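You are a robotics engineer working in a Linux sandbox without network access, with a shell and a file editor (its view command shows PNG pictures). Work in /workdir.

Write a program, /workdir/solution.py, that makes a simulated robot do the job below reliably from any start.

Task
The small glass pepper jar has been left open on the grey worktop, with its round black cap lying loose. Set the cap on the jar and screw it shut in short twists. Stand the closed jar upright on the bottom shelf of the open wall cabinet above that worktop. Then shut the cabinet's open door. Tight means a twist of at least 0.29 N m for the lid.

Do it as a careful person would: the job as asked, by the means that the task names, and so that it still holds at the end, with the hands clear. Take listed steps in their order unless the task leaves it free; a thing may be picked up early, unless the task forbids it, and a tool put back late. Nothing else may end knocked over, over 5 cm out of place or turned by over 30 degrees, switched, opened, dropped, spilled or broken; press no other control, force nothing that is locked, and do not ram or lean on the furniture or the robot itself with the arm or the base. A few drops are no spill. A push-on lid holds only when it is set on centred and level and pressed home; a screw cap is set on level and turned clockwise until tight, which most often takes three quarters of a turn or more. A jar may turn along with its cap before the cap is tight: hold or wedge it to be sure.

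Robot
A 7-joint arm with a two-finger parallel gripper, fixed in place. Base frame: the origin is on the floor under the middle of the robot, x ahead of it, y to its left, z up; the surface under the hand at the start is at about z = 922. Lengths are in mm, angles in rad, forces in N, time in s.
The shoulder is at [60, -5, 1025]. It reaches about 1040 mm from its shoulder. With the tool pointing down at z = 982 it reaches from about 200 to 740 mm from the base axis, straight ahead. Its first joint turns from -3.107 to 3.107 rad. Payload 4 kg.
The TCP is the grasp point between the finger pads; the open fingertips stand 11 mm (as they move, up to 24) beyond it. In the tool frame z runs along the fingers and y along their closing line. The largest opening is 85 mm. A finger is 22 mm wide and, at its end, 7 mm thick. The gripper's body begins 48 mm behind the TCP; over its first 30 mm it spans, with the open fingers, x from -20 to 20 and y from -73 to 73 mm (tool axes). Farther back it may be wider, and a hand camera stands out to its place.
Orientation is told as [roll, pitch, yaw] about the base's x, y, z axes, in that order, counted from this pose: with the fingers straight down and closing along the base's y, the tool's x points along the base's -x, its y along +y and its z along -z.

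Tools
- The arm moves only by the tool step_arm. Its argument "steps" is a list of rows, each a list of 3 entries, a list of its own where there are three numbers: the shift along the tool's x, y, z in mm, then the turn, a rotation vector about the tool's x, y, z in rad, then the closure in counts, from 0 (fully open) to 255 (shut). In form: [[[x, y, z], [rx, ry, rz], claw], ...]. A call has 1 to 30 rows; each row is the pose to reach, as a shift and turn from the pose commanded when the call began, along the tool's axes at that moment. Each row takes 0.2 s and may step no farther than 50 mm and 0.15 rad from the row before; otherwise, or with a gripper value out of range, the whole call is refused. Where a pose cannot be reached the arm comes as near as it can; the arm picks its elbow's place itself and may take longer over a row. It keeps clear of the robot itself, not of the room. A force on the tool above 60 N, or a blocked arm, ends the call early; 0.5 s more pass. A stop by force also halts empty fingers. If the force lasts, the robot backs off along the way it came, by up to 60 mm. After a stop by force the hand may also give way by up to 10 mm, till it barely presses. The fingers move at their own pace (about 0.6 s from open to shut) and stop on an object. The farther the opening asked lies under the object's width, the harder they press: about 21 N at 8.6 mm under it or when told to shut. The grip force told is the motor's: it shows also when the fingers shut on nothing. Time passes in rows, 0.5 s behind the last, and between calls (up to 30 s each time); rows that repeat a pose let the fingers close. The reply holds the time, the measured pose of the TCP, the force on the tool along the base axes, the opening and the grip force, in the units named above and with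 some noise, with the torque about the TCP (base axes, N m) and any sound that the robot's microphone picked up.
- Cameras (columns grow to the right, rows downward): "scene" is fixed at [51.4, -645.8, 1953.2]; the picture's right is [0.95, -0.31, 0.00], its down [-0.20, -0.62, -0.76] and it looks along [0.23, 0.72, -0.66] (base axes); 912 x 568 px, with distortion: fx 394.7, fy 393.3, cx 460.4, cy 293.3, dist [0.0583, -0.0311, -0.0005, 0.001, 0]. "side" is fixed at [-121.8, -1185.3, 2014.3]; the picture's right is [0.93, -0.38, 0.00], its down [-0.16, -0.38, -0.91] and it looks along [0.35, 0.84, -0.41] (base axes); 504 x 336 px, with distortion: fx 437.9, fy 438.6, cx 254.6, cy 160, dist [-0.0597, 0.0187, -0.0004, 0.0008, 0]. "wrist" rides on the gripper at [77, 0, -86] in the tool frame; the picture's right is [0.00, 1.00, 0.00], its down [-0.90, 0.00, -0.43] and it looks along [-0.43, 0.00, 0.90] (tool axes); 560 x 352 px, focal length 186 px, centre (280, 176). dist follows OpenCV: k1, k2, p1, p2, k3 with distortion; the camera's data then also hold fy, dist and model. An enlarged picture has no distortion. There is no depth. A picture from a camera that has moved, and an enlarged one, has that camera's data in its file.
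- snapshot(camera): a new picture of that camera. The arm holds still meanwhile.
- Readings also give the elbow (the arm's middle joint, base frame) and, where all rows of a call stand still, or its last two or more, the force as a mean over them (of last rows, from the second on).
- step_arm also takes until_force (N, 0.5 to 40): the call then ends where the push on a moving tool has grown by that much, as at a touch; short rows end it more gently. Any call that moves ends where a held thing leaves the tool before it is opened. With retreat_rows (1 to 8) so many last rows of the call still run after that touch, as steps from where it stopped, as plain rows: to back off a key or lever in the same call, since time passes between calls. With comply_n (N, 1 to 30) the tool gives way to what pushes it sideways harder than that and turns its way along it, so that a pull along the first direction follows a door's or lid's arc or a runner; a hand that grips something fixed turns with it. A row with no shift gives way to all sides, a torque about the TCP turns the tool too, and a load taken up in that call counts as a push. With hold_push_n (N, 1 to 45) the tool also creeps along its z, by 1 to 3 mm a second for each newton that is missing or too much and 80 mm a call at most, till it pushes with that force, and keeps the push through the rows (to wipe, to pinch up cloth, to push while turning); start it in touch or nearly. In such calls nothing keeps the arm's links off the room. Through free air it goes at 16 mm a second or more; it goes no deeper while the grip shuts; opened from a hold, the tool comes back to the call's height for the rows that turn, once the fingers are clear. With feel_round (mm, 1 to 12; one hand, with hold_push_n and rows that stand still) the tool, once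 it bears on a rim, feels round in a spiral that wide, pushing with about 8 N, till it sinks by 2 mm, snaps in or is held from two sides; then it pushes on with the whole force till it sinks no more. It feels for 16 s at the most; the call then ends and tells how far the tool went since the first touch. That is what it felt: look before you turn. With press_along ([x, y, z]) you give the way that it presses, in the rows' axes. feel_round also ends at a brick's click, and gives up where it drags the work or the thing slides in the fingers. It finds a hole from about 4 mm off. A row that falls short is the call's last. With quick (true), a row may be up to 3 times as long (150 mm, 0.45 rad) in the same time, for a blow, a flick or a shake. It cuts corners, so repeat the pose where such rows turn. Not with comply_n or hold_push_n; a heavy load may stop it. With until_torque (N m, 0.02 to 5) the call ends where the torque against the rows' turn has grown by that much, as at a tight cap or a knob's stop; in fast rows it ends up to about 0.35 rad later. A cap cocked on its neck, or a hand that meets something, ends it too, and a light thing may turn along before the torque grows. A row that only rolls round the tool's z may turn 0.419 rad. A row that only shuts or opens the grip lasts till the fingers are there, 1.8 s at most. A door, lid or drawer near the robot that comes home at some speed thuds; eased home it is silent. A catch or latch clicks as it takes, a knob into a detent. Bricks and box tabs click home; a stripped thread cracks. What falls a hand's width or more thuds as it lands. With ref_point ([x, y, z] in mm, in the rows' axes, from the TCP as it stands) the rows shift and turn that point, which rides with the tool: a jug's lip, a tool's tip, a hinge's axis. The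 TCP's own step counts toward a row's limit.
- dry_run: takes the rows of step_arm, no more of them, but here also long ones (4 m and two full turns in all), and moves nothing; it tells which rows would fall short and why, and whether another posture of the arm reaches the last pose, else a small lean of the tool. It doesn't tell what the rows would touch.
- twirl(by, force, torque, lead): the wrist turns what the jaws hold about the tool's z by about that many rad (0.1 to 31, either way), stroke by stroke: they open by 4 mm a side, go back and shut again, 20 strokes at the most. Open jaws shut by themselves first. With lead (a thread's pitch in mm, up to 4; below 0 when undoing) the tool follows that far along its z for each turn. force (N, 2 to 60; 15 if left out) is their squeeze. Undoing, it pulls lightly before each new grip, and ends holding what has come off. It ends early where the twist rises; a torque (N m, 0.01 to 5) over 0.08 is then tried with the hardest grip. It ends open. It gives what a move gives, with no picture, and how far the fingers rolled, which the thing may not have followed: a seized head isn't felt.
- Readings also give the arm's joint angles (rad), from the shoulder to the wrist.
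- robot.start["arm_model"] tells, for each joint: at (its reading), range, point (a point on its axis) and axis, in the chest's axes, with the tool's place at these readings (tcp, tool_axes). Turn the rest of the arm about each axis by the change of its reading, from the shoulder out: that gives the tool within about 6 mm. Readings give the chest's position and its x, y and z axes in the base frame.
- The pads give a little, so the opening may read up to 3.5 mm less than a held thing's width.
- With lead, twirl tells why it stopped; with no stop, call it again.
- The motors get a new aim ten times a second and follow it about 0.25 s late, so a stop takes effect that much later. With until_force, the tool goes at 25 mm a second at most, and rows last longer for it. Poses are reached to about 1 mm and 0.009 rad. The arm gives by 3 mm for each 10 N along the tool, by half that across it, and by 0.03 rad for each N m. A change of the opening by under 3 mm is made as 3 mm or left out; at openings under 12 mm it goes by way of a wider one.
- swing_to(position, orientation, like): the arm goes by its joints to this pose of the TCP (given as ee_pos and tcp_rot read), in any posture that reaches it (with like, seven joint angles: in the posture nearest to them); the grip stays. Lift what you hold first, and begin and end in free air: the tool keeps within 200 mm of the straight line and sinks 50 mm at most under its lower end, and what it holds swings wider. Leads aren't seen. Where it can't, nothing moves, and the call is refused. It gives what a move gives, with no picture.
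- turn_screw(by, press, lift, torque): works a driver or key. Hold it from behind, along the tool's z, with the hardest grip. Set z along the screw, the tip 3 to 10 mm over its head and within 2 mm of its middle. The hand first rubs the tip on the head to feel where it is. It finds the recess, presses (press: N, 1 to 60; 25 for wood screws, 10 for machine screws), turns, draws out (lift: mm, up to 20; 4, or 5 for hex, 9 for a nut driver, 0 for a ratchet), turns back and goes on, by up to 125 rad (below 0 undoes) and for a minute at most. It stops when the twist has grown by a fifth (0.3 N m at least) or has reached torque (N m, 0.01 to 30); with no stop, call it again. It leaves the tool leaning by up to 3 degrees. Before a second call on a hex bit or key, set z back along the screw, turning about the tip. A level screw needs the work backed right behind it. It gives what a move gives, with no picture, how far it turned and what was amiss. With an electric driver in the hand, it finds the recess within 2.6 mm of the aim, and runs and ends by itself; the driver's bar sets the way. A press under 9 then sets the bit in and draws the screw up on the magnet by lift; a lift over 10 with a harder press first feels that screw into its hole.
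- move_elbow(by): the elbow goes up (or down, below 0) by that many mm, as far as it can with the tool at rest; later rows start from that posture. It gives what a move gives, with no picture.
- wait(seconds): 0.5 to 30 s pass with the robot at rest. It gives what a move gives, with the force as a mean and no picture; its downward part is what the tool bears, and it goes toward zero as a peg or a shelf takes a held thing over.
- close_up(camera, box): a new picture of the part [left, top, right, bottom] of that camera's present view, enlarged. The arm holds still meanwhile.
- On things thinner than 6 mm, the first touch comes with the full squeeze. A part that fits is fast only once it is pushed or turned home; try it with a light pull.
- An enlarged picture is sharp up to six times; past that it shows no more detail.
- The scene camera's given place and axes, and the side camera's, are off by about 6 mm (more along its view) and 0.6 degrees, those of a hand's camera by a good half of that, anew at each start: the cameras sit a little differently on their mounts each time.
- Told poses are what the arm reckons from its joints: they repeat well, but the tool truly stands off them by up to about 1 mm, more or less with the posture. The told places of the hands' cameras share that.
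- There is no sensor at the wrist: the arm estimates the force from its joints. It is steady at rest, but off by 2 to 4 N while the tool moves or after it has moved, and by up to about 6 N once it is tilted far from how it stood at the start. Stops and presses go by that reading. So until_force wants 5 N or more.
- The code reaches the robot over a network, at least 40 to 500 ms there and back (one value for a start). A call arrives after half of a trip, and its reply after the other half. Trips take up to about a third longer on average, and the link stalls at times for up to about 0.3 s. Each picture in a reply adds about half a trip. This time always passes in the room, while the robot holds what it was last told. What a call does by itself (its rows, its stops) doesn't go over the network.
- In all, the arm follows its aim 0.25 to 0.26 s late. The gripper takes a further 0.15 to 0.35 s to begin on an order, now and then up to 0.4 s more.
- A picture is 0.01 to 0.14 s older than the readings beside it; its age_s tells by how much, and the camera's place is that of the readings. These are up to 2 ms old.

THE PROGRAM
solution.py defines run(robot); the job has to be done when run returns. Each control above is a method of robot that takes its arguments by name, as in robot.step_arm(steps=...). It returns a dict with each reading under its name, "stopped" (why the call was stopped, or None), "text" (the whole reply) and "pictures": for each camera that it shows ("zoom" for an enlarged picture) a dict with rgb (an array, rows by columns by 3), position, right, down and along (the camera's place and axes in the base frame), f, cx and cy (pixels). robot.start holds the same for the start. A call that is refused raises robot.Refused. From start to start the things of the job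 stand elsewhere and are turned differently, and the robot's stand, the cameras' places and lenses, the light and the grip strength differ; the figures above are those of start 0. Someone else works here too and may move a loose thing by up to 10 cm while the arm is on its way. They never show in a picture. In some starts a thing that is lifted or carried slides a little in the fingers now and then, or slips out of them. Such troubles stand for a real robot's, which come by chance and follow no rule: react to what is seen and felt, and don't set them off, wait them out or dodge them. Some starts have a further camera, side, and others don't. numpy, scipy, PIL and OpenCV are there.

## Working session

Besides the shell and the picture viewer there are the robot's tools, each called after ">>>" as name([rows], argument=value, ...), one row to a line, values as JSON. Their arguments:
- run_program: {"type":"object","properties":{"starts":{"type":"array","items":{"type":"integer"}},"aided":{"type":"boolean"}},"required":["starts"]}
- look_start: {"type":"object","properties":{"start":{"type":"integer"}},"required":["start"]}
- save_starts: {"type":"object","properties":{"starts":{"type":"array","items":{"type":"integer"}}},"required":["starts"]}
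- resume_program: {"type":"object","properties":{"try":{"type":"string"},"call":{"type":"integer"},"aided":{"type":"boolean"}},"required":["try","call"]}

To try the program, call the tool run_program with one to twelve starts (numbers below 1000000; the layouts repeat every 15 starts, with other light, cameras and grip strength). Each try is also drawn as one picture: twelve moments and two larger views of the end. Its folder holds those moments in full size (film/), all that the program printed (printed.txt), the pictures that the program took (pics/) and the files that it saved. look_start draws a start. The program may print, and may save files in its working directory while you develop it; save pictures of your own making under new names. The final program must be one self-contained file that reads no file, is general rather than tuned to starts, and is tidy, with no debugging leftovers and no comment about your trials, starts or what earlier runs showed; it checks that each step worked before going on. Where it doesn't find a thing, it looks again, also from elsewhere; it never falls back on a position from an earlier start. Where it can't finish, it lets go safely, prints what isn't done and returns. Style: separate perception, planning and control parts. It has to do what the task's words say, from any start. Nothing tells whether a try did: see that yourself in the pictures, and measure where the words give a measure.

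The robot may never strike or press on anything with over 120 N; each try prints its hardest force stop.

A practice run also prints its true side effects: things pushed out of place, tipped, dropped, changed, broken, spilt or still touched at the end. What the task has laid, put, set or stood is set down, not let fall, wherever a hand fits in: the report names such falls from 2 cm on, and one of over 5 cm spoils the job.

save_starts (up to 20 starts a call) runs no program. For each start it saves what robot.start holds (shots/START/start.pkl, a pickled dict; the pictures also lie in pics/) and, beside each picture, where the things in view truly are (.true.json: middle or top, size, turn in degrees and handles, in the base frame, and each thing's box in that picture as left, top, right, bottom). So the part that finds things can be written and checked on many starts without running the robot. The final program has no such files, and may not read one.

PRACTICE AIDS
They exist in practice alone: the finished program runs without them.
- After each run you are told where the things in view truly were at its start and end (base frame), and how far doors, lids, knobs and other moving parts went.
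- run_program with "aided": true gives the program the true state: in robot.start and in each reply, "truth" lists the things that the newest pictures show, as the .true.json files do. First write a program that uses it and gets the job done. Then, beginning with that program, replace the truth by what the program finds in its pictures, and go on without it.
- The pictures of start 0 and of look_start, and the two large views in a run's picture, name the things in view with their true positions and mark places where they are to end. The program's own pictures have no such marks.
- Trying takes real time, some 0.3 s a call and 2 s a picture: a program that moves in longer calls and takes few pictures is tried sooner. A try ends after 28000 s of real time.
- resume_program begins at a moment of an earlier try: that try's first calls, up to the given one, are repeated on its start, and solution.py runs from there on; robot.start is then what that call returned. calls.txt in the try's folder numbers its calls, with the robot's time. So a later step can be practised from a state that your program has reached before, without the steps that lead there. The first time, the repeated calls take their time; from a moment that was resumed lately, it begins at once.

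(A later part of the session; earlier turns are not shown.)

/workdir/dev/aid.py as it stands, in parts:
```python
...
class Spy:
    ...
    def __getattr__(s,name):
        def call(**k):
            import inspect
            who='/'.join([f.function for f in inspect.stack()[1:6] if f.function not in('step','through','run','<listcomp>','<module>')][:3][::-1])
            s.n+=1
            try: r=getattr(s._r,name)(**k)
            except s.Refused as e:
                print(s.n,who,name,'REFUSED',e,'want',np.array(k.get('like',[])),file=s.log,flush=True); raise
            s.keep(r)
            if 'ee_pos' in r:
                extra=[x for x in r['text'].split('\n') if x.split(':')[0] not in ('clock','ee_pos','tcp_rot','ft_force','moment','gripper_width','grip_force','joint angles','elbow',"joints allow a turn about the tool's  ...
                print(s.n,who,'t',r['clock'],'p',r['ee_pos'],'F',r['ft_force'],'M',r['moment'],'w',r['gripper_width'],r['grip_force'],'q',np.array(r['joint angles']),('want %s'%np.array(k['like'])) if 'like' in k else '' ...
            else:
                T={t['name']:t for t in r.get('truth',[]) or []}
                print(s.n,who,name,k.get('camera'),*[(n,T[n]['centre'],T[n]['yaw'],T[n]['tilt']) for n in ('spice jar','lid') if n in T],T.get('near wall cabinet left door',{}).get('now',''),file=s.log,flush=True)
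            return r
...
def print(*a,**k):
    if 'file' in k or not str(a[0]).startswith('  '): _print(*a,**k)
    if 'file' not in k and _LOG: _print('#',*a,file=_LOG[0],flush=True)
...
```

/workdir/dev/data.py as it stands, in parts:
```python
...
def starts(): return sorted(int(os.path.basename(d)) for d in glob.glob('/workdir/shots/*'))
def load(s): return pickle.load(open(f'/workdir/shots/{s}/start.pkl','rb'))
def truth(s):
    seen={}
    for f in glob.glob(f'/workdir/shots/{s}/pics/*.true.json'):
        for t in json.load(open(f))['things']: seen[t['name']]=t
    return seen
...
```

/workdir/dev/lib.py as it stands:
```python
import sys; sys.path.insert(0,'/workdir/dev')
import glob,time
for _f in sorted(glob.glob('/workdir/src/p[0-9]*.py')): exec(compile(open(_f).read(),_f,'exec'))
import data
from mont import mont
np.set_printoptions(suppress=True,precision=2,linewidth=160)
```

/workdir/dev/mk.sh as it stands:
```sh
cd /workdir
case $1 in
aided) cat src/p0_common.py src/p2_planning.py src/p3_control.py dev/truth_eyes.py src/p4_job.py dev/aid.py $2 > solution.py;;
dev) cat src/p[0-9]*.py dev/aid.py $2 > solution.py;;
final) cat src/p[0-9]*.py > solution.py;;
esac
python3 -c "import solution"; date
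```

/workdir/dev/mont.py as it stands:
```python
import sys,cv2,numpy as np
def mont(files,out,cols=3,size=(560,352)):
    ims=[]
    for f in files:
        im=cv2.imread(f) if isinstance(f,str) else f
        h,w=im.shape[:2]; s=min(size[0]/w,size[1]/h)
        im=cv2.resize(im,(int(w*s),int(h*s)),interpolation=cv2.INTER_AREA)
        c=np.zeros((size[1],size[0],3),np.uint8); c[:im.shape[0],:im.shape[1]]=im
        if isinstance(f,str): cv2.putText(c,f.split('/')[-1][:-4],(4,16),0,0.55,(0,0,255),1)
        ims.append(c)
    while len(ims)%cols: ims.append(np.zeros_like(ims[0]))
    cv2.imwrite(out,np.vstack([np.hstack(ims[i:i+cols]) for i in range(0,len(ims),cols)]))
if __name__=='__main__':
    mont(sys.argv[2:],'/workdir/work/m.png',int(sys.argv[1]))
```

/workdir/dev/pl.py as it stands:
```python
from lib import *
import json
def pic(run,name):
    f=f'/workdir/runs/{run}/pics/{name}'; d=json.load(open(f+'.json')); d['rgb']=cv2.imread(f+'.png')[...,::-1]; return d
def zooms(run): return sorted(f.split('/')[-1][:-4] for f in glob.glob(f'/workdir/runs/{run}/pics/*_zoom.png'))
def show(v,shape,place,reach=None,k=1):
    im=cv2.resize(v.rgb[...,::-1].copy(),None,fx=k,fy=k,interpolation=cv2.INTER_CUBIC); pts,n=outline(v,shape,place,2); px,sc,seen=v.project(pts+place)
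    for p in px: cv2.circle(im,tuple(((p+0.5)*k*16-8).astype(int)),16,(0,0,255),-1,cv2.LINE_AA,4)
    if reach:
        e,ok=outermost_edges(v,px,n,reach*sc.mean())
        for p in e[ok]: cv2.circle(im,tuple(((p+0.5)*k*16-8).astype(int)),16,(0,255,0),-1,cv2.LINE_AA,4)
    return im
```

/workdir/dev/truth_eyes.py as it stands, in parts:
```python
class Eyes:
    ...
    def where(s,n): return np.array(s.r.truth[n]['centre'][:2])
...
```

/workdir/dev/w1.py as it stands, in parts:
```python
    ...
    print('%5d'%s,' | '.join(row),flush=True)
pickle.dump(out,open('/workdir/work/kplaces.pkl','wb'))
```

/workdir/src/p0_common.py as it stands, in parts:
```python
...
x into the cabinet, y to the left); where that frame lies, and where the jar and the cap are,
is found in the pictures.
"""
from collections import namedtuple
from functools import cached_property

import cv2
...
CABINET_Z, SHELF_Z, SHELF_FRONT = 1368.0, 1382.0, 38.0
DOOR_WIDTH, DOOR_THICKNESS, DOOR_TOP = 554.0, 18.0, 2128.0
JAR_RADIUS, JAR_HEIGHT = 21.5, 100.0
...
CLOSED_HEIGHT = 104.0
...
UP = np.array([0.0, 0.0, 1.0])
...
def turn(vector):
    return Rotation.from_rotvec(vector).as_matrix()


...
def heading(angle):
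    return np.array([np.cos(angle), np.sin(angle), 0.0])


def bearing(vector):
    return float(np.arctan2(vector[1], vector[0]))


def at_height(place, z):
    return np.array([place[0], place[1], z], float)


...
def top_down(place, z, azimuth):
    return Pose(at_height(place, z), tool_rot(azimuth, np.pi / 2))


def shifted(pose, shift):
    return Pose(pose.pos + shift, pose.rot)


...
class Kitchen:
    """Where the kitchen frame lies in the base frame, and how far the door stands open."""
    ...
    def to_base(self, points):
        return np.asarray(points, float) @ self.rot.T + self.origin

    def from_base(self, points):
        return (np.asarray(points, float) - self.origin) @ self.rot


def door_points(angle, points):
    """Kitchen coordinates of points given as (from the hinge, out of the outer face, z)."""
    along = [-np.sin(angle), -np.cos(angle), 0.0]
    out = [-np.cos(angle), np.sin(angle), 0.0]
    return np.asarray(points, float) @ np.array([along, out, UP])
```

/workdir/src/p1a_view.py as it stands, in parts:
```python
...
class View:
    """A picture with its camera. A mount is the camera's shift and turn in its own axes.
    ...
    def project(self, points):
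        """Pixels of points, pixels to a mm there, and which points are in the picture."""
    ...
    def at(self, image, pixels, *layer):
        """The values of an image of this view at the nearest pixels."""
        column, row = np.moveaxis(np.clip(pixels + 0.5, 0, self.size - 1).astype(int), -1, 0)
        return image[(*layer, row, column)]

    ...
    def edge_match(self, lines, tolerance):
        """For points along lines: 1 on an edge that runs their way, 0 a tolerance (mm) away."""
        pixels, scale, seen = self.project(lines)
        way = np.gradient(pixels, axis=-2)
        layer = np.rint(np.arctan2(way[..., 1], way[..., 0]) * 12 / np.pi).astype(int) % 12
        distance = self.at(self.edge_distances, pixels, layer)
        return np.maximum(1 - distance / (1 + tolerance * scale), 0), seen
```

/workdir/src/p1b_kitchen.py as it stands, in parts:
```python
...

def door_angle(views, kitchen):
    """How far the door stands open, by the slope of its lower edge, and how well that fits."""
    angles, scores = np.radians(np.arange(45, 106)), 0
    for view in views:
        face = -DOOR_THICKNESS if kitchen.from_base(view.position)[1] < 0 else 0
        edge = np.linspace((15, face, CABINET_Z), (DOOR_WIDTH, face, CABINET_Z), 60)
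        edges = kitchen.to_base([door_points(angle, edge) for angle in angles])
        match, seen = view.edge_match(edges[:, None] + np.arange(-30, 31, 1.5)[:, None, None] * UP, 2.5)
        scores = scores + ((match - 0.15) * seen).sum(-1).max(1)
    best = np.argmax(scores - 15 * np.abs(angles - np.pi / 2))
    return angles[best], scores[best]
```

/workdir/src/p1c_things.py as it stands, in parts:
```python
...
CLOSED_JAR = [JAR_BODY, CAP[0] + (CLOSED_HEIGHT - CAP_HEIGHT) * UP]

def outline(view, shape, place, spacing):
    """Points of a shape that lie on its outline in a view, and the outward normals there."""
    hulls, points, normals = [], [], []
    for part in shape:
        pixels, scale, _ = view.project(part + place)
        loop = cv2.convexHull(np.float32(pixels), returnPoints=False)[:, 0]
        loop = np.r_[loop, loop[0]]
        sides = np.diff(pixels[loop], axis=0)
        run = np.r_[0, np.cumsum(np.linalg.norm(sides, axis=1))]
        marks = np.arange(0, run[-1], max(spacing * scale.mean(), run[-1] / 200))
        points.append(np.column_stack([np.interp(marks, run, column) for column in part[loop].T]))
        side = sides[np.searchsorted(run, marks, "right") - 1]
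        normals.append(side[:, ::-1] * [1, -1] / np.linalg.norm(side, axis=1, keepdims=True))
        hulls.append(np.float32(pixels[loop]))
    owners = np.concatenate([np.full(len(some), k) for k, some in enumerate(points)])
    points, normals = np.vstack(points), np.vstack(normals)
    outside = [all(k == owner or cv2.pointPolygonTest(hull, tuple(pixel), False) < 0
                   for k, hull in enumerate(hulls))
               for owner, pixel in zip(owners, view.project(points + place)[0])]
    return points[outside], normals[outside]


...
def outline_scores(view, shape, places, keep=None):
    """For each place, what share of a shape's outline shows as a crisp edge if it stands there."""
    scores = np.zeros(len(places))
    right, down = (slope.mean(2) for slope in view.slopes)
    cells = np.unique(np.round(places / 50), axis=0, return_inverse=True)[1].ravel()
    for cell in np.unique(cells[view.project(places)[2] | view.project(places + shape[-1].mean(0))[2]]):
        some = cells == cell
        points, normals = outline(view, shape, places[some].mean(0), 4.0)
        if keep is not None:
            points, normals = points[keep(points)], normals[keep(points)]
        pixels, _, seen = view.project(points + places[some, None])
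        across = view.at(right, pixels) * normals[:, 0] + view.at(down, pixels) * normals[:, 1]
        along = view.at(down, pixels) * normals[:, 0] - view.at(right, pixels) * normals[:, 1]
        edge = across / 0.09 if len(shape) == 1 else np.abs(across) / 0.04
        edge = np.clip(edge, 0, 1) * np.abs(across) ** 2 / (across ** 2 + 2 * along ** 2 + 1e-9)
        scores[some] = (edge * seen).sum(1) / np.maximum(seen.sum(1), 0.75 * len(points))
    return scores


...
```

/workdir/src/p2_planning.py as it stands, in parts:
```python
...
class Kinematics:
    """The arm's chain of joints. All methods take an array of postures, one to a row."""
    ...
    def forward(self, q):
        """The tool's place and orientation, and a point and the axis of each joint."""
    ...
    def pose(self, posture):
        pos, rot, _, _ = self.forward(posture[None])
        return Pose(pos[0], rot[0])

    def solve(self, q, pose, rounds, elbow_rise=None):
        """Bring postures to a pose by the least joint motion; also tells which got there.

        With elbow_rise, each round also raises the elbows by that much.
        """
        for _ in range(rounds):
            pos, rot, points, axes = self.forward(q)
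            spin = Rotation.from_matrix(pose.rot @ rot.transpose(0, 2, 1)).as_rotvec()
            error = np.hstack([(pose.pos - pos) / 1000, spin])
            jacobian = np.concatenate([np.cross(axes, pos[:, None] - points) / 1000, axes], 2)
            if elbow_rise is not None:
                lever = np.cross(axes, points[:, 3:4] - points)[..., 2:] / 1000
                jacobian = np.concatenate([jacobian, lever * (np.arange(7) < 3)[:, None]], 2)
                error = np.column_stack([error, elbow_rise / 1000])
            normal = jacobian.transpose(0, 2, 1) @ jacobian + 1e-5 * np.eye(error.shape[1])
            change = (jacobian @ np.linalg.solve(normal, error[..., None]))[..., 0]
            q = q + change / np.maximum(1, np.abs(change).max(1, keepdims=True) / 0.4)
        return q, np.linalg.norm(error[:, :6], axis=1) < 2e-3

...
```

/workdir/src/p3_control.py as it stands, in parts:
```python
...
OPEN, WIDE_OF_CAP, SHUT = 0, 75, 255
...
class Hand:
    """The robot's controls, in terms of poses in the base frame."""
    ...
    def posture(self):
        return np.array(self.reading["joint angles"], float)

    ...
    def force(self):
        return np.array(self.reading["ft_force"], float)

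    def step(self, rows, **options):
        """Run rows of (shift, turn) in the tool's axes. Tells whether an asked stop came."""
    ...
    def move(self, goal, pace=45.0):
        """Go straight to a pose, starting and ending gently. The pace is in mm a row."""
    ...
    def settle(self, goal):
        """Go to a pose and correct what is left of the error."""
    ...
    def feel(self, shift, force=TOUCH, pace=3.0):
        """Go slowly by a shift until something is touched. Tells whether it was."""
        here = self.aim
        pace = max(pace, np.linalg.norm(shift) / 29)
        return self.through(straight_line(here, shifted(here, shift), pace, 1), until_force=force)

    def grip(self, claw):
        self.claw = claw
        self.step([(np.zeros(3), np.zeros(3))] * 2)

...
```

```bash
cd /workdir && cat > dev/y1.py <<'E'
def _run(robot):
    h=Hand(robot); Z=np.zeros(3); az=bearing(h.pose.rot[:,0])+0.9
    def tr():
        robot.snapshot(camera='wrist'); j=robot.truth['spice jar']; l=robot.truth['lid']; return np.array(j['centre'][:2]),j['yaw'],(l['yaw']-j['yaw']+180)%360-180,j['tilt']
    def tw(push,d,n):
        T=[]
        for i in range(n):
            up=h.pose.rot.T@np.cross(h.pose.rot[:,2],-UP)
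            side=h.pose.rot.T@at_height(h.force,0)*0.06*(push>0)
            h.step([(side+[0,0,np.clip((push-h.force[2])*0.3,-3,3.5)*(push>0)],0.7*up+[0,0,d])]); T.append(h.reading['moment'][2])
        return np.array(T)
    def stop(T,n=30,d=0.015):
        a0=bearing(h.pose.rot[:,0])
        st=h.step([(Z,[0,0,d*k]) for k in range(1,n+1)],until_torque=T)
        return st,round(np.degrees(a0-bearing(h.pose.rot[:,0])),1),h.force
    j=tr()[0]; print(tr())
    for T in (0.04,0.07,0.1,0.14):
        h.settle(top_down(j,988,az)); tw(0,0.05,2); print('air',T,stop(T))
    for T in (0.1,0.15,0.2,0.24,0.28,0.31,0.34,0.38,0.43):
        h.settle(top_down(j,984,az)); tw(0,0.05,2); h.feel(-14*UP); tw(55,0,10)
        m0=tw(55,0,6).mean(); r=stop(T); m=[]
        for _ in range(8): h.step([(Z,Z)]); m.append(h.reading['moment'][2])
        h.step([([0,0,-9.0*k],Z) for k in range(1,4)]); t=tr(); j=t[0]
        print('load',T,r,'m0 %.2f'%m0,np.array(m),'d %.2f'%(np.mean(m)-m0),t)
E
bash dev/mk.sh dev dev/y1.py
```

```text
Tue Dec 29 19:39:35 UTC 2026
```

>>> resume_program(try="runs/030_start106", call=73, aided=true)

```text
start 106: the program ran to its end; ended at 422 s after 299 calls; force stops 0; side effects: spice jar/cap is still touched; picture: runs/032_start106/film.png
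truly, at the start (base frame, mm): spice jar middle [709.0, -438.0, 972.0], turned -138.0 degrees; near wall cabinet left door middle [498.0, 187.0, 1748.0], turned to 90.0 degrees (shut 0.0, open 100.0); lid middle [600.0, -150.0, 931.0], turned 0.0 degrees; range oven dial middle [400.0, 293.0, 852.0], turned to 0.0 degrees (shut 0.0, open 260.0); near base cabinet drawer middle [662.0, -98.0, 772.0], slid to 0.0 (shut 0.0, open 360.0)
truly, at the end (base frame, mm): spice jar middle [545.0, -289.0, 972.0], turned -177.0 degrees; near wall cabinet left door middle [498.0, 187.0, 1748.0], turned to 90.0 degrees (shut 0.0, open 100.0); lid middle [545.0, -289.0, 1017.0], turned 72.0 degrees; near base cabinet drawer middle [662.0, -98.0, 772.0], slid to 0.0 (shut 0.0, open 360.0)
truly, parts that move: near wall cabinet left door turns from 0 (shut) to 100 (open) degrees: 90 at the start, 90 to 90 on the way, 90 at the end; range oven dial turns from 0 (shut) to 260 (open) degrees: 0 at the start, 0 to 0 on the way, 0 at the end; near base cabinet drawer slides from 0 (shut) to 360 (open) mm: 0 at the start, 0 to 0 on the way, 0 at the end; impact driver chuck turns from 0 (shut) to 360 (open) degrees: 0 at the start, 0 to 0 on the way, 0 at the end; impact driver trigger slides from 0 (shut) to 7 (open) mm: -0 at the start, -0 to -0 on the way, -0 at the end
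(array([ 535., -284.]), -145.0, -98.0, 0)
air 0.04 (True, np.float64(6.9), array([ 0.4, -1.7, -2.2]))
air 0.07 (True, np.float64(9.3), array([ 0.1, -1.7, -0.9]))
air 0.1 (False, np.float64(25.8), array([ 1.5, -1.7, -0.7]))
air 0.14 (False, np.float64(26.0), array([ 1.2, -1. , -1.8]))
load 0.1 (True, np.float64(0.9), array([-1.5, -1.8,  2.9])) m0 -0.15 [-0.06 -0.05 -0.07 -0.07 -0.06 -0.08 -0.06 -0.07] d 0.09 (array([ 536., -285.]), -145.0, -99.0, 0)
load 0.15 (True, np.float64(1.4), array([-0.6,  0.9,  1.1])) m0 -0.08 [-0.09 -0.09 -0.11 -0.11 -0.12 -0.11 -0.11 -0.11] d -0.03 (array([ 536., -285.]), -145.0, -101.0, 0)
load 0.2 (True, np.float64(4.5), array([ 0.9, -0.2,  0.9])) m0 -0.05 [-0.14 -0.14 -0.15 -0.13 -0.14 -0.14 -0.15 -0.14] d -0.09 (array([ 537., -286.]), -146.0, -105.0, 0)
load 0.24 (True, np.float64(1.1), array([-1.3, -0.8,  1.9])) m0 -0.18 [-0.16 -0.18 -0.17 -0.17 -0.18 -0.18 -0.17 -0.18] d 0.01 (array([ 538., -286.]), -146.0, -107.0, 0)
load 0.28 (True, np.float64(3.3), array([-2.2,  0.2,  2.5])) m0 -0.08 [-0.04 -0.05 -0.05 -0.07 -0.06 -0.06 -0.06 -0.06] d 0.03 (array([ 539., -287.]), -148.0, -108.0, 0)
load 0.31 (True, np.float64(1.4), array([-0.5, -1.1,  2.9])) m0 -0.15 [-0.02 -0.02 -0.02 -0.02 -0.02 -0.02 -0.02 -0.02] d 0.13 (array([ 539., -287.]), -149.0, -109.0, 0)
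load 0.34 (True, np.float64(1.6), array([-0.4, -2.5,  2.5])) m0 -0.14 [-0.11 -0.12 -0.11 -0.11 -0.11 -0.12 -0.13 -0.12] d 0.02 (array([ 540., -287.]), -151.0, -109.0, 0)
load 0.38 (True, np.float64(3.3), array([-1. , -0.3,  1.7])) m0 -0.19 [-0.07 -0.09 -0.09 -0.09 -0.08 -0.09 -0.09 -0.09] d 0.10 (array([ 541., -288.]), -153.0, -110.0, 0)
load 0.43 (False, np.float64(25.3), array([ 3.3, -1. , 53.4])) m0 -0.01 [ 0.16  0.07  0.04  0.01 -0.01 -0.02 -0.02 -0.03] d 0.04 (array([ 545., -289.]), -177.0, -111.0, 0)
```

```bash
cd /workdir && cat > dev/y2.py <<'E'
def _run(robot):
    h=Hand(robot)
    def tr():
        robot.snapshot(camera='wrist'); j=robot.truth['spice jar']; return j['centre'],j['tilt']
    h.grip(OPEN); print(tr()); robot.wait(seconds=2); print(tr())
    h.move(shifted(h.pose,-75*h.pose.rot[:,2]+10*UP),25); print(tr())
E
bash dev/mk.sh dev dev/y2.py
```

```text
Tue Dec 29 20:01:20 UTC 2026
```

>>> resume_program(try="runs/030_start107", call=190, aided=true)

```text
start 107: the program ran to its end; ended at 298 s after 6 calls; force stops 0; side effects: none; picture: runs/033_start107/film.png
truly, at the start (base frame, mm): spice jar middle [693.0, -249.0, 972.0], turned -29.0 degrees; near wall cabinet left door middle [398.0, 287.0, 1748.0], turned to 90.0 degrees (shut 0.0, open 100.0); lid middle [500.0, -50.0, 931.0], turned 0.0 degrees; near base cabinet drawer middle [562.0, 2.0, 772.0], slid to 0.0 (shut 0.0, open 360.0)
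truly, at the end (base frame, mm): spice jar middle [532.0, -250.0, 972.0], turned 122.0 degrees; near wall cabinet left door middle [398.0, 287.0, 1748.0], turned to 90.0 degrees (shut 0.0, open 100.0); lid middle [532.0, -250.0, 1017.0], turned -95.0 degrees; near base cabinet drawer middle [562.0, 2.0, 772.0], slid to 0.0 (shut 0.0, open 360.0)
truly, parts that move: near wall cabinet left door turns from 0 (shut) to 100 (open) degrees: 90 at the start, 90 to 90 on the way, 90 at the end; near base cabinet drawer slides from 0 (shut) to 360 (open) mm: 0 at the start, 0 to 0 on the way, 0 at the end; impact driver chuck turns from 0 (shut) to 360 (open) degrees: 0 at the start, 0 to 0 on the way, 0 at the end
([532.0, -250.0, 972.0], 0)
([532.0, -250.0, 972.0], 0)
([532.0, -250.0, 972.0], 0)
```

```bash
cd /workdir && for r in runs/029_* runs/030_*; do echo $r $(grep "snapshot" $r/log.txt | grep -v held | sed -n '1,7p' | sed -E "s/.*'spice jar', (\[[^]]*\]).*'lid', (\[[^]]*\]).*/\1\2/; s/\.0//g; s/ //g" | uniq | cut -c1-60 | tr '\n' ' '); done; grep snapshot runs/030_start107/log.txt | tail -14 | cut -c1-170; ls runs/030_start107/pics | tail -32 | grep png
```

```text
runs/029_start105 [615,-54,972][550,-100,931] [576,34,972][550,-100,931] [576,34,972][567,29,1092]
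runs/029_start106 [709,-438,972][600,-150,931] [534,-282,972][600,-150,931]
runs/029_start107 [693,-249,972][500,-50,931] [523,-258,972][500,-50,931]
runs/029_start108 [510,-523,972][389,-460,931] [482,-362,972][389,-460,931] [482,-362,972][472,-359,1092]
runs/030_start106 [709,-438,972][600,-150,931] [535,-284,972][600,-150,931]
runs/030_start107 [693,-249,972][500,-50,931] [524,-258,972][500,-50,931]
runs/030_start109 [571,-468,972][424,-354,931] [537,-294,972][424,-354,931] [537,-294,972][425,-353,931]
runs/030_start110 [717,-228,972][550,-100,931] [561,-244,972][550,-100,931] [561,-244,972][550,-99,931]
runs/030_start111 [800,-206,972][600,-150,931] [539,-276,972][600,-150,931] [539,-276,972][600,-149,931]
runs/030_start112 [578,-199,972][550,-100,931] [564,-240,972][550,-100,931]
runs/030_start113 [689,-47,972][550,0,931] [592,-129,972][550,0,931]
runs/030_start114 [787,-158,972][550,-100,931] [560,-244,972][550,-100,931] [560,-244,972][550,-101,931]
199 survey/look/look snapshot wrist ('spice jar', [475.0, -209.0, 944.0], 34.0, 90) ('lid', [450.0, -172.0, 944.0], -146.0, 90) 90.0
204 follow_jar/look/look snapshot wrist ('spice jar', [475.0, -209.0, 944.0], 34.0, 90) ('lid', [450.0, -172.0, 944.0], -146.0, 90) 90.0
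211 survey/look/look snapshot wrist ('spice jar', [475.0, -209.0, 944.0], 34.0, 90) ('lid', [450.0, -172.0, 944.0], -146.0, 90) 90.0
213 survey/look/look snapshot wrist ('spice jar', [475.0, -209.0, 944.0], 34.0, 90) ('lid', [450.0, -172.0, 944.0], -146.0, 90) 90.0
218 follow_jar/look/look snapshot wrist ('spice jar', [475.0, -209.0, 944.0], 34.0, 90) ('lid', [450.0, -172.0, 944.0], -146.0, 90) 90.0
225 survey/look/look snapshot wrist ('spice jar', [475.0, -209.0, 944.0], 34.0, 90) ('lid', [450.0, -172.0, 944.0], -146.0, 90) 90.0
227 survey/look/look snapshot wrist ('spice jar', [475.0, -209.0, 944.0], 34.0, 90) ('lid', [450.0, -172.0, 944.0], -146.0, 90) 90.0
232 follow_jar/look/look snapshot wrist ('spice jar', [475.0, -209.0, 944.0], 34.0, 90) ('lid', [450.0, -172.0, 944.0], -146.0, 90) 90.0
239 survey/look/look snapshot wrist ('spice jar', [475.0, -209.0, 944.0], 34.0, 90) ('lid', [450.0, -172.0, 944.0], -146.0, 90) 90.0
241 survey/look/look snapshot wrist ('spice jar', [475.0, -209.0, 944.0], 34.0, 90) ('lid', [450.0, -172.0, 944.0], -146.0, 90) 90.0
246 follow_jar/look/look snapshot wrist ('spice jar', [475.0, -209.0, 944.0], 34.0, 90) ('lid', [450.0, -172.0, 944.0], -146.0, 90) 90.0
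253 survey/look/look snapshot wrist ('spice jar', [475.0, -209.0, 944.0], 34.0, 90) ('lid', [450.0, -172.0, 944.0], -146.0, 90) 90.0
255 survey/look/look snapshot wrist ('spice jar', [475.0, -209.0, 944.0], 34.0, 90) ('lid', [450.0, -172.0, 944.0], -146.0, 90) 90.0
260 follow_jar/look/look snapshot wrist ('spice jar', [475.0, -209.0, 944.0], 34.0, 90) ('lid', [450.0, -172.0, 944.0], -146.0, 90) 90.0
220_zoom.png
231_wrist.png
234_wrist.png
239_wrist.png
247_wrist.png
250_wrist.png
255_wrist.png
263_wrist.png
265_wrist.png
271_wrist.png
279_wrist.png
281_wrist.png
287_wrist.png
294_wrist.png
296_wrist.png
302_wrist.png
```

```bash
cd /workdir && p=runs/030_start107/pics; grep -A3 "survey/look" runs/030_start107/log.txt | tail -18 | grep "#" | cut -c1-150; python3 dev/mont.py 2 $p/231_wrist.png $p/234_wrist.png $p/247_wrist.png $p/250_wrist.png $p/239_wrist.png $p/255_wrist.png
```

```text
#     spot 2 0.56
#   survey None None [672.97 291.53   0.  ] -0.0014285714285714275 1.5882496193148399
#     spot 2 0.64
#   survey [ 464.6  -174.09] None [671.6  291.91   0.  ] 1.0842021724855044e-18 1.5882496193148399
#     spot 2 0.57
#   survey None None [671.66 292.     0.  ] 1.0842021724855044e-18 1.5882496193148399
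#     spot 2 0.63
#   survey [ 464.72 -173.91] None [671.72 292.09   0.  ] 1.0842021724855044e-18 1.5882496193148399
```

View /workdir/work/m.png

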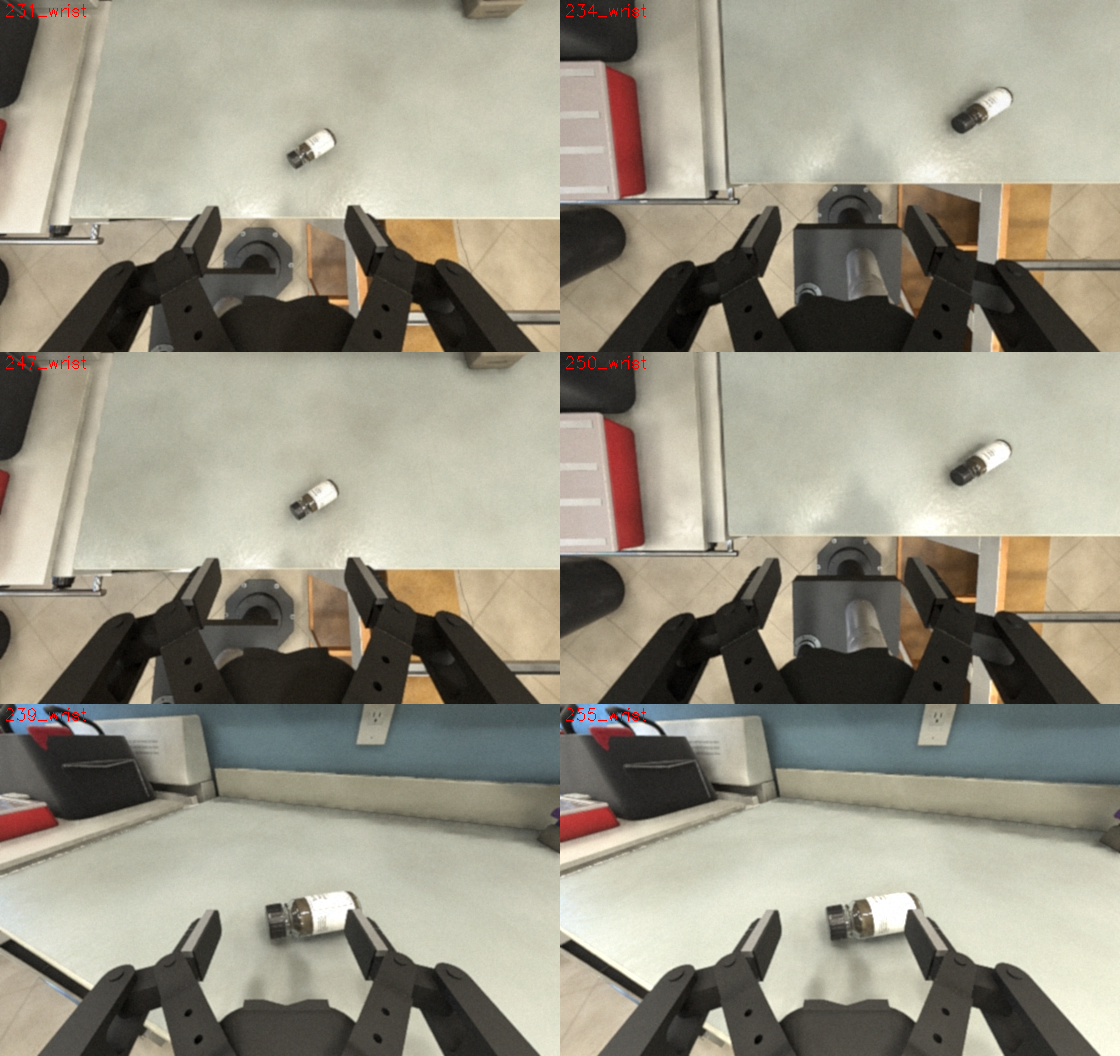

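```bash
cd /workdir && cp -r src work/src_before_recovery && python3 - <<'E'
import re
def sub(f,a,b):
    s=open(f).read(); assert s.count(a)==1,(f,a,s.count(a)); open(f,'w').write(s.replace(a,b))
sub('src/p0_common.py','from collections import namedtuple\n','from collections import namedtuple\nfrom enum import IntEnum\n')
# ---- door angle
s=open('src/p1b_kitchen.py').read(); s=s[:s.index('def door_angle')]
s+='''def behind_arm(view, points, joints):
    """Which points lie in the picture where the arm does, given the places of its joints."""
    mask = np.zeros(view.rgb.shape[:2], np.uint8)
    pixels, scale, _ = view.project(joints)
    cv2.polylines(mask, [np.int32(pixels)], False, 1, int(min(140 * scale.max(), 200)))
    return view.at(mask, view.project(points)[0]) > 0


def door_angle(views, kitchen, joints):
    """How far the door stands open, by the slope of its lower edge.

    The angle known so far counts for something, as the arm may hide that edge.
    """
    angles = np.radians(np.arange(106))
    scores = np.where(np.abs(angles - kitchen.door) < 0.05, 12.0, 0.0)
    scores -= 15 * np.minimum(np.abs(angles - kitchen.door), 0.1)
    for view in views:
        for i, angle in enumerate(angles):
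            outside = kitchen.from_base(view.position) @ door_points(angle, [0, 1, 0]) > 0
            edge = np.linspace((15, 0, CABINET_Z), (DOOR_WIDTH, 0, CABINET_Z), 60)
            edge[:, 1] = 0 if outside else -DOOR_THICKNESS
            edges = kitchen.to_base(door_points(angle, edge))
            edges = edges + np.arange(-30, 31, 1.5)[:, None, None] * UP
            match, seen = view.edge_match(edges, 2.5)
            scores[i] += ((match - 0.15) * (seen & ~behind_arm(view, edges, joints))).sum(1).max()
    return angles[np.argmax(scores)]
'''
open('src/p1b_kitchen.py','w').write(s)
sub('src/p1c_things.py','''def outline(view, shape''','''def lying_jar(yaw):
    """The closed jar on its side, around its middle, with its cap toward the yaw."""
    rot = turn(np.pi / 2 * np.cross(UP, heading(yaw)))
    return [(part - CLOSED_HEIGHT / 2 * UP) @ rot.T + JAR_RADIUS * UP for part in CLOSED_JAR]


def outline(view, shape''')
sub('src/p2_planning.py','''    def solve(self, q, pose''','''    def joints(self, posture):
        """The places of the shoulder, the elbow, the wrist and the tool."""
        pos, _, points, _ = self.forward(posture[None])
        return np.vstack([points[0, [1, 3, 5]], pos])

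    def solve(self, q, pose''')
E
cat > dev/w2.py <<'E'
from pl import *
import pickle
places=pickle.load(open('/workdir/work/kplaces.pkl','rb'))
src=open('/workdir/src/p1b_kitchen.py').read(); src=src[src.index('def door_angle'):].replace('return angles[np.argmax(scores)]','return scores'); exec(src)
for s in data.starts():
    S=data.load(s); P=S['pictures']; V={n:View(P[n]) for n in P}; J=Kinematics(S).joints(np.array(S['joint angles'])); row=[]
    for cams in (('scene',),('scene','side')):
        if (s,cams) not in places: continue
        K=Kitchen(*places[s,cams]); t=time.time(); d=door_angle([V[c] for c in cams],K,J); o=d.copy(); o[82:99]=-99
        row.append('door %3d sc %3d  other %3d sc %3d'%(d.argmax(),d.max(),o.argmax(),o.max()))
    print('%5d'%s,' | '.join(row),'%.1f'%(time.time()-t),flush=True)
E
python3 dev/w2.py
```

```text
    0 door  90 sc  46  other   0 sc  40 | door   0 sc  72  other   0 sc  72 0.2
    1 door  89 sc  25  other   0 sc  16 | door   0 sc  49  other   0 sc  49 0.2
    2 door  89 sc  50  other  81 sc  13 | door  89 sc  53  other   0 sc  45 0.2
    3 door  90 sc  37  other   0 sc  30 | door   1 sc  63  other   1 sc  63 0.2
    4 door  90 sc  35  other   1 sc  11 | door  90 sc  64  other   0 sc  36 0.2
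    5 door  91 sc  52  other   0 sc  40 | door  91 sc  72  other   0 sc  37 0.2
    6 door  90 sc  48  other   3 sc  13 | door  89 sc  66  other   3 sc  19 0.2
    7 door  90 sc  56  other   0 sc  37 | door  90 sc  63  other   0 sc  48 0.2
    8 door   0 sc  36  other   0 sc  36 | door  90 sc  63  other   0 sc  41 0.2
    9 door  89 sc  42  other   0 sc  21 | door   0 sc  67  other   0 sc  67 0.2
   10 door  91 sc  45  other   0 sc  32 | door  91 sc  78  other   0 sc  26 0.2
   11 door  91 sc  46  other   1 sc  40 | door  91 sc  73  other   1 sc  48 0.2
   12 door   2 sc  36  other   2 sc  36 | door  90 sc  54  other   1 sc  33 0.2
   13 door  90 sc  40  other   1 sc  11 | door  90 sc  43  other   1 sc  38 0.2
   14 door  88 sc  44  other   0 sc  42 | door  88 sc  50  other   0 sc  39 0.2
   15 door  90 sc  53  other   0 sc  32 | door  90 sc  79  other   0 sc  21 0.2
   16 door   0 sc  39  other   0 sc  39 | door   0 sc  74  other   0 sc  74 0.2
   17 door  90 sc  53  other   0 sc  37 | door  91 sc  77  other   0 sc  52 0.2
   18 door  91 sc  42  other   2 sc  16 | door  88 sc  81  other   0 sc  48 0.2
   19 door   0 sc  31  other   0 sc  31 | door   0 sc  68  other   0 sc  68 0.2
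   20 door  90 sc  49  other   0 sc  42 | door  91 sc  78  other   0 sc  54 0.2
   21 door  90 sc  23  other   2 sc  10 | door   1 sc  47  other   1 sc  47 0.2
   22 door  90 sc  17  other   3 sc   9 | door   1 sc  36  other   1 sc  36 0.2
   23 door  90 sc  40  other   0 sc   3 | door  91 sc  73  other   0 sc   6 0.2
   24 door  90 sc  48  other   1 sc  22 | door  90 sc  67  other   1 sc  65 0.2
   25 door   1 sc  40  other   1 sc  40 | door   1 sc  42  other   1 sc  42 0.2
   26 door  90 sc  53  other   0 sc  35 | door  90 sc  68  other   0 sc  28 0.2
   27 door   0 sc  37  other   0 sc  37 | door   0 sc  74  other   0 sc  74 0.2
   28 door  90 sc  51  other   1 sc  42 | door  91 sc  65  other   1 sc  49 0.2
   29 door  91 sc  52  other   1 sc  42 | door  91 sc  70  other   1 sc  40 0.2
  111 door   0 sc  32  other   0 sc  32 | door   0 sc  75  other   0 sc  75 0.2
  200 door   0 sc  31  other   0 sc  31 | door   0 sc  71  other   0 sc  71 0.2
  201 door  90 sc  44  other   0 sc  29 | door   0 sc  65  other   0 sc  65 0.2
  202 door  90 sc  53  other   1 sc  21 | door  90 sc  87  other   2 sc  26 0.2
  203 door   0 sc  27  other   0 sc  27 | door  90 sc  63  other   0 sc  27 0.2
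  204 door  90 sc  56  other   0 sc  39 | door  90 sc  79  other   0 sc  33 0.2
  205 door  91 sc  49  other   0 sc  42 | door  90 sc  72  other   0 sc  47 0.2
  206 door  92 sc  49  other   1 sc  42 | door  90 sc  74  other   0 sc  39 0.2
  207 door  91 sc  27  other   3 sc  11 | door  89 sc  39  other   0 sc  30 0.2
  208 door  90 sc  49  other   0 sc  18 | door   3 sc  50  other   3 sc  50 0.2
  209 door  90 sc  43  other   0 sc  13 | door  91 sc  80  other   1 sc  14 0.2
  210 door  89 sc  48  other   0 sc  29 | door  89 sc  70  other   0 sc  22 0.2
  211 door   0 sc  39  other   0 sc  39 | door   0 sc  68  other   0 sc  68 0.2
  212 door  90 sc  49  other   0 sc   8 | door  90 sc  54  other   0 sc  48 0.2
  213 door  90 sc  42  other   0 sc  32 | door   0 sc  84  other   0 sc  84 0.2
  214 door  91 sc  37  other  99 sc   4 | door  90 sc  55  other   1 sc  32 0.2
  215 door  89 sc  46  other   5 sc   9 | door  90 sc  80  other   2 sc  11 0.2
  216 door   0 sc  42  other   0 sc  42 | door   0 sc  76  other   0 sc  76 0.2
  217 door  89 sc  40  other   0 sc  24 | door  90 sc  68  other   2 sc  30 0.2
  218 door  90 sc  42  other  11 sc   2 | door  90 sc  58  other   0 sc  26 0.2
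 1000 door   0 sc  39  other   0 sc  39 | door   0 sc  71  other   0 sc  71 0.2
 2001 door  89 sc  49  other   1 sc  20 | door  90 sc  79  other   6 sc  26 0.2
 3002 door  89 sc  50  other   0 sc  13 | door  89 sc  59  other   0 sc  49 0.2
 4003 door  90 sc  52  other   0 sc  41 | door   0 sc  77  other   0 sc  77 0.2
 5004 door  90 sc  49  other   0 sc  19 | door  90 sc  83  other   0 sc  37 0.2
```

```bash
cd /workdir && python3 - <<'E'
s=open('src/p1b_kitchen.py').read(); s=s[:s.index('def door_angle')]
s+='''def door_angle(views, kitchen, joints):
    """How far the door stands open, by the slope of its lower edge.

    Where the arm hides that edge, or the door is nearly shut, the angle known so far is kept.
    """
    angles = np.radians(np.arange(30, 106))
    scores = -100 * np.minimum(np.abs(angles - kitchen.door), 0.1)
    for view in views:
        for i, angle in enumerate(angles):
            outside = kitchen.from_base(view.position) @ door_points(angle, [0, 1, 0]) > 0
            edge = np.linspace((15, 0, CABINET_Z), (DOOR_WIDTH, 0, CABINET_Z), 60)
            edge[:, 1] = 0 if outside else -DOOR_THICKNESS
            edges = kitchen.to_base(door_points(angle, edge))
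            edges = edges + np.arange(-30, 31, 1.5)[:, None, None] * UP
            match, seen = view.edge_match(edges, 2.5)
            scores[i] += ((match - 0.15) * (seen & ~behind_arm(view, edges, joints))).sum(1).max()
    return angles[np.argmax(scores)] if scores.max() > 15 else kitchen.door
'''
open('src/p1b_kitchen.py','w').write(s)
E
sed -i "s/replace('return angles\[np.argmax(scores)\]','return scores')/replace('return angles[np.argmax(scores)] if scores.max() > 15 else kitchen.door','return np.r_[np.full(30,-99),scores]')/" dev/w2.py; python3 dev/w2.py | awk '{print}' | sort -k5 -n | awk 'NR<=14 || $3<88 || $3>92 || $8>10 || $17>10'
```

```text
  200 door  90 sc   4  other  72 sc  -5 | door  90 sc   4  other  61 sc  -2 0.1
   22 door  90 sc   5  other  81 sc  -5 | door  90 sc   9  other 102 sc  -4 0.1
    8 door  90 sc  10  other  81 sc   0 | door  90 sc  51  other  81 sc   0 0.1
   27 door  90 sc  10  other  81 sc  -5 | door  90 sc  26  other  81 sc   9 0.1
  111 door  90 sc  10  other 101 sc  -4 | door  90 sc   9  other  61 sc  -3 0.1
   21 door  90 sc  11  other  99 sc  -3 | door  90 sc  11  other  99 sc  -2 0.1
  203 door  90 sc  12  other  81 sc   0 | door  90 sc  51  other  81 sc   2 0.1
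    1 door  90 sc  13  other  81 sc  -4 | door  90 sc  22  other  81 sc  -2 0.1
   25 door  91 sc  14  other  80 sc  -4 | door  90 sc  22  other  81 sc   2 0.1
  207 door  91 sc  14  other  80 sc  -4 | door  89 sc  26  other  99 sc   0 0.1
  211 door  90 sc  14  other  81 sc  -6 | door  90 sc  29  other  99 sc  -1 0.1
   16 door  90 sc  15  other  36 sc  -6 | door  90 sc  24  other  32 sc  -2 0.1
 1000 door  88 sc  16  other  81 sc  -2 | door  90 sc  51  other  81 sc   0 0.1
   19 door  90 sc  17  other  99 sc   0 | door  90 sc  33  other 100 sc  11 0.1
   12 door  90 sc  18  other  99 sc   4 | door  90 sc  42  other  81 sc  11 0.1
  216 door  90 sc  20  other  81 sc  -7 | door  91 sc  19  other  99 sc  -5 0.1
    4 door  90 sc  23  other  77 sc  -6 | door  90 sc  52  other  99 sc  -3 0.1
  214 door  90 sc  24  other  99 sc  -3 | door  90 sc  43  other  99 sc   5 0.1
    3 door  90 sc  25  other  80 sc  -8 | door  90 sc  47  other  81 sc  10 0.1
  217 door  89 sc  26  other  81 sc  -5 | door  90 sc  56  other  81 sc   8 0.1
    9 door  89 sc  28  other  81 sc   0 | door  89 sc  37  other  81 sc   7 0.1
   13 door  90 sc  28  other 100 sc  -4 | door  90 sc  31  other 100 sc   1 0.1
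   23 door  90 sc  28  other  48 sc -13 | door  91 sc  60  other  81 sc -13 0.1
   14 door  88 sc  29  other  81 sc  -4 | door  88 sc  35  other  81 sc   1 0.1
   18 door  91 sc  29  other  38 sc  -1 | door  88 sc  66  other  81 sc  15 0.1
  213 door  90 sc  30  other  81 sc  -4 | door  90 sc  66  other  81 sc  26 0.1
  218 door  90 sc  30  other  30 sc -13 | door  90 sc  46  other  81 sc  -5 0.1
  209 door  90 sc  31  other  99 sc  -6 | door  91 sc  66  other  77 sc   0 0.1
   10 door  91 sc  32  other  81 sc  -7 | door  91 sc  65  other  81 sc  -1 0.1
  201 door  90 sc  32  other  79 sc  -6 | door  90 sc  32  other  79 sc  -6 0.1
  215 door  89 sc  32  other  81 sc  -6 | door  90 sc  68  other  77 sc   1 0.1
   11 door  90 sc  33  other  69 sc  -7 | door  91 sc  60  other  81 sc   1 0.1
    0 door  90 sc  34  other  81 sc  -6 | door  90 sc  44  other  81 sc   0 0.1
  206 door  91 sc  35  other  99 sc  -5 | door  90 sc  62  other  99 sc   0 0.1
  210 door  89 sc  35  other  81 sc  -6 | door  89 sc  56  other  81 sc   9 0.1
    2 door  89 sc  36  other  81 sc   5 | door  89 sc  39  other  81 sc   7 0.1
    6 door  90 sc  36  other  81 sc  -7 | door  89 sc  52  other  80 sc   1 0.1
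   24 door  90 sc  36  other  47 sc  -7 | door  90 sc  55  other  81 sc  -3 0.1
 2001 door  90 sc  36  other  80 sc  -5 | door  90 sc  67  other  80 sc  -3 0.1
   20 door  90 sc  37  other  31 sc  -6 | door  91 sc  65  other  78 sc  -2 0.1
  205 door  90 sc  37  other  77 sc  -5 | door  90 sc  60  other  79 sc   0 0.1
  208 door  90 sc  37  other  31 sc  -5 | door  90 sc  36  other  81 sc  -6 0.1
  212 door  90 sc  37  other  69 sc  -9 | door  90 sc  42  other  99 sc  -4 0.1
 3002 door  90 sc  37  other  81 sc  -2 | door  90 sc  47  other  81 sc   8 0.1
 5004 door  90 sc  37  other  45 sc  -7 | door  90 sc  71  other  81 sc  -6 0.1
   29 door  91 sc  38  other  79 sc  -7 | door  91 sc  57  other  80 sc  -2 0.1
    5 door  91 sc  39  other  36 sc  -5 | door  91 sc  59  other  81 sc   0 0.1
   28 door  90 sc  39  other 100 sc  -7 | door  91 sc  51  other  99 sc   0 0.1
 4003 door  90 sc  40  other  42 sc  -6 | door  90 sc  53  other  81 sc   0 0.1
   15 door  90 sc  41  other  79 sc  -5 | door  90 sc  67  other  76 sc  -4 0.1
   17 door  90 sc  41  other  81 sc  -9 | door  91 sc  64  other  81 sc  -1 0.1
   26 door  90 sc  41  other  75 sc  -8 | door  90 sc  56  other  77 sc  -2 0.1
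  202 door  90 sc  41  other  77 sc  -6 | door  90 sc  75  other  78 sc   1 0.1
    7 door  90 sc  44  other  52 sc  -7 | door  90 sc  51  other  80 sc  -1 0.1
  204 door  90 sc  44  other  30 sc  -1 | door  90 sc  67  other  81 sc  -3 0.1
```

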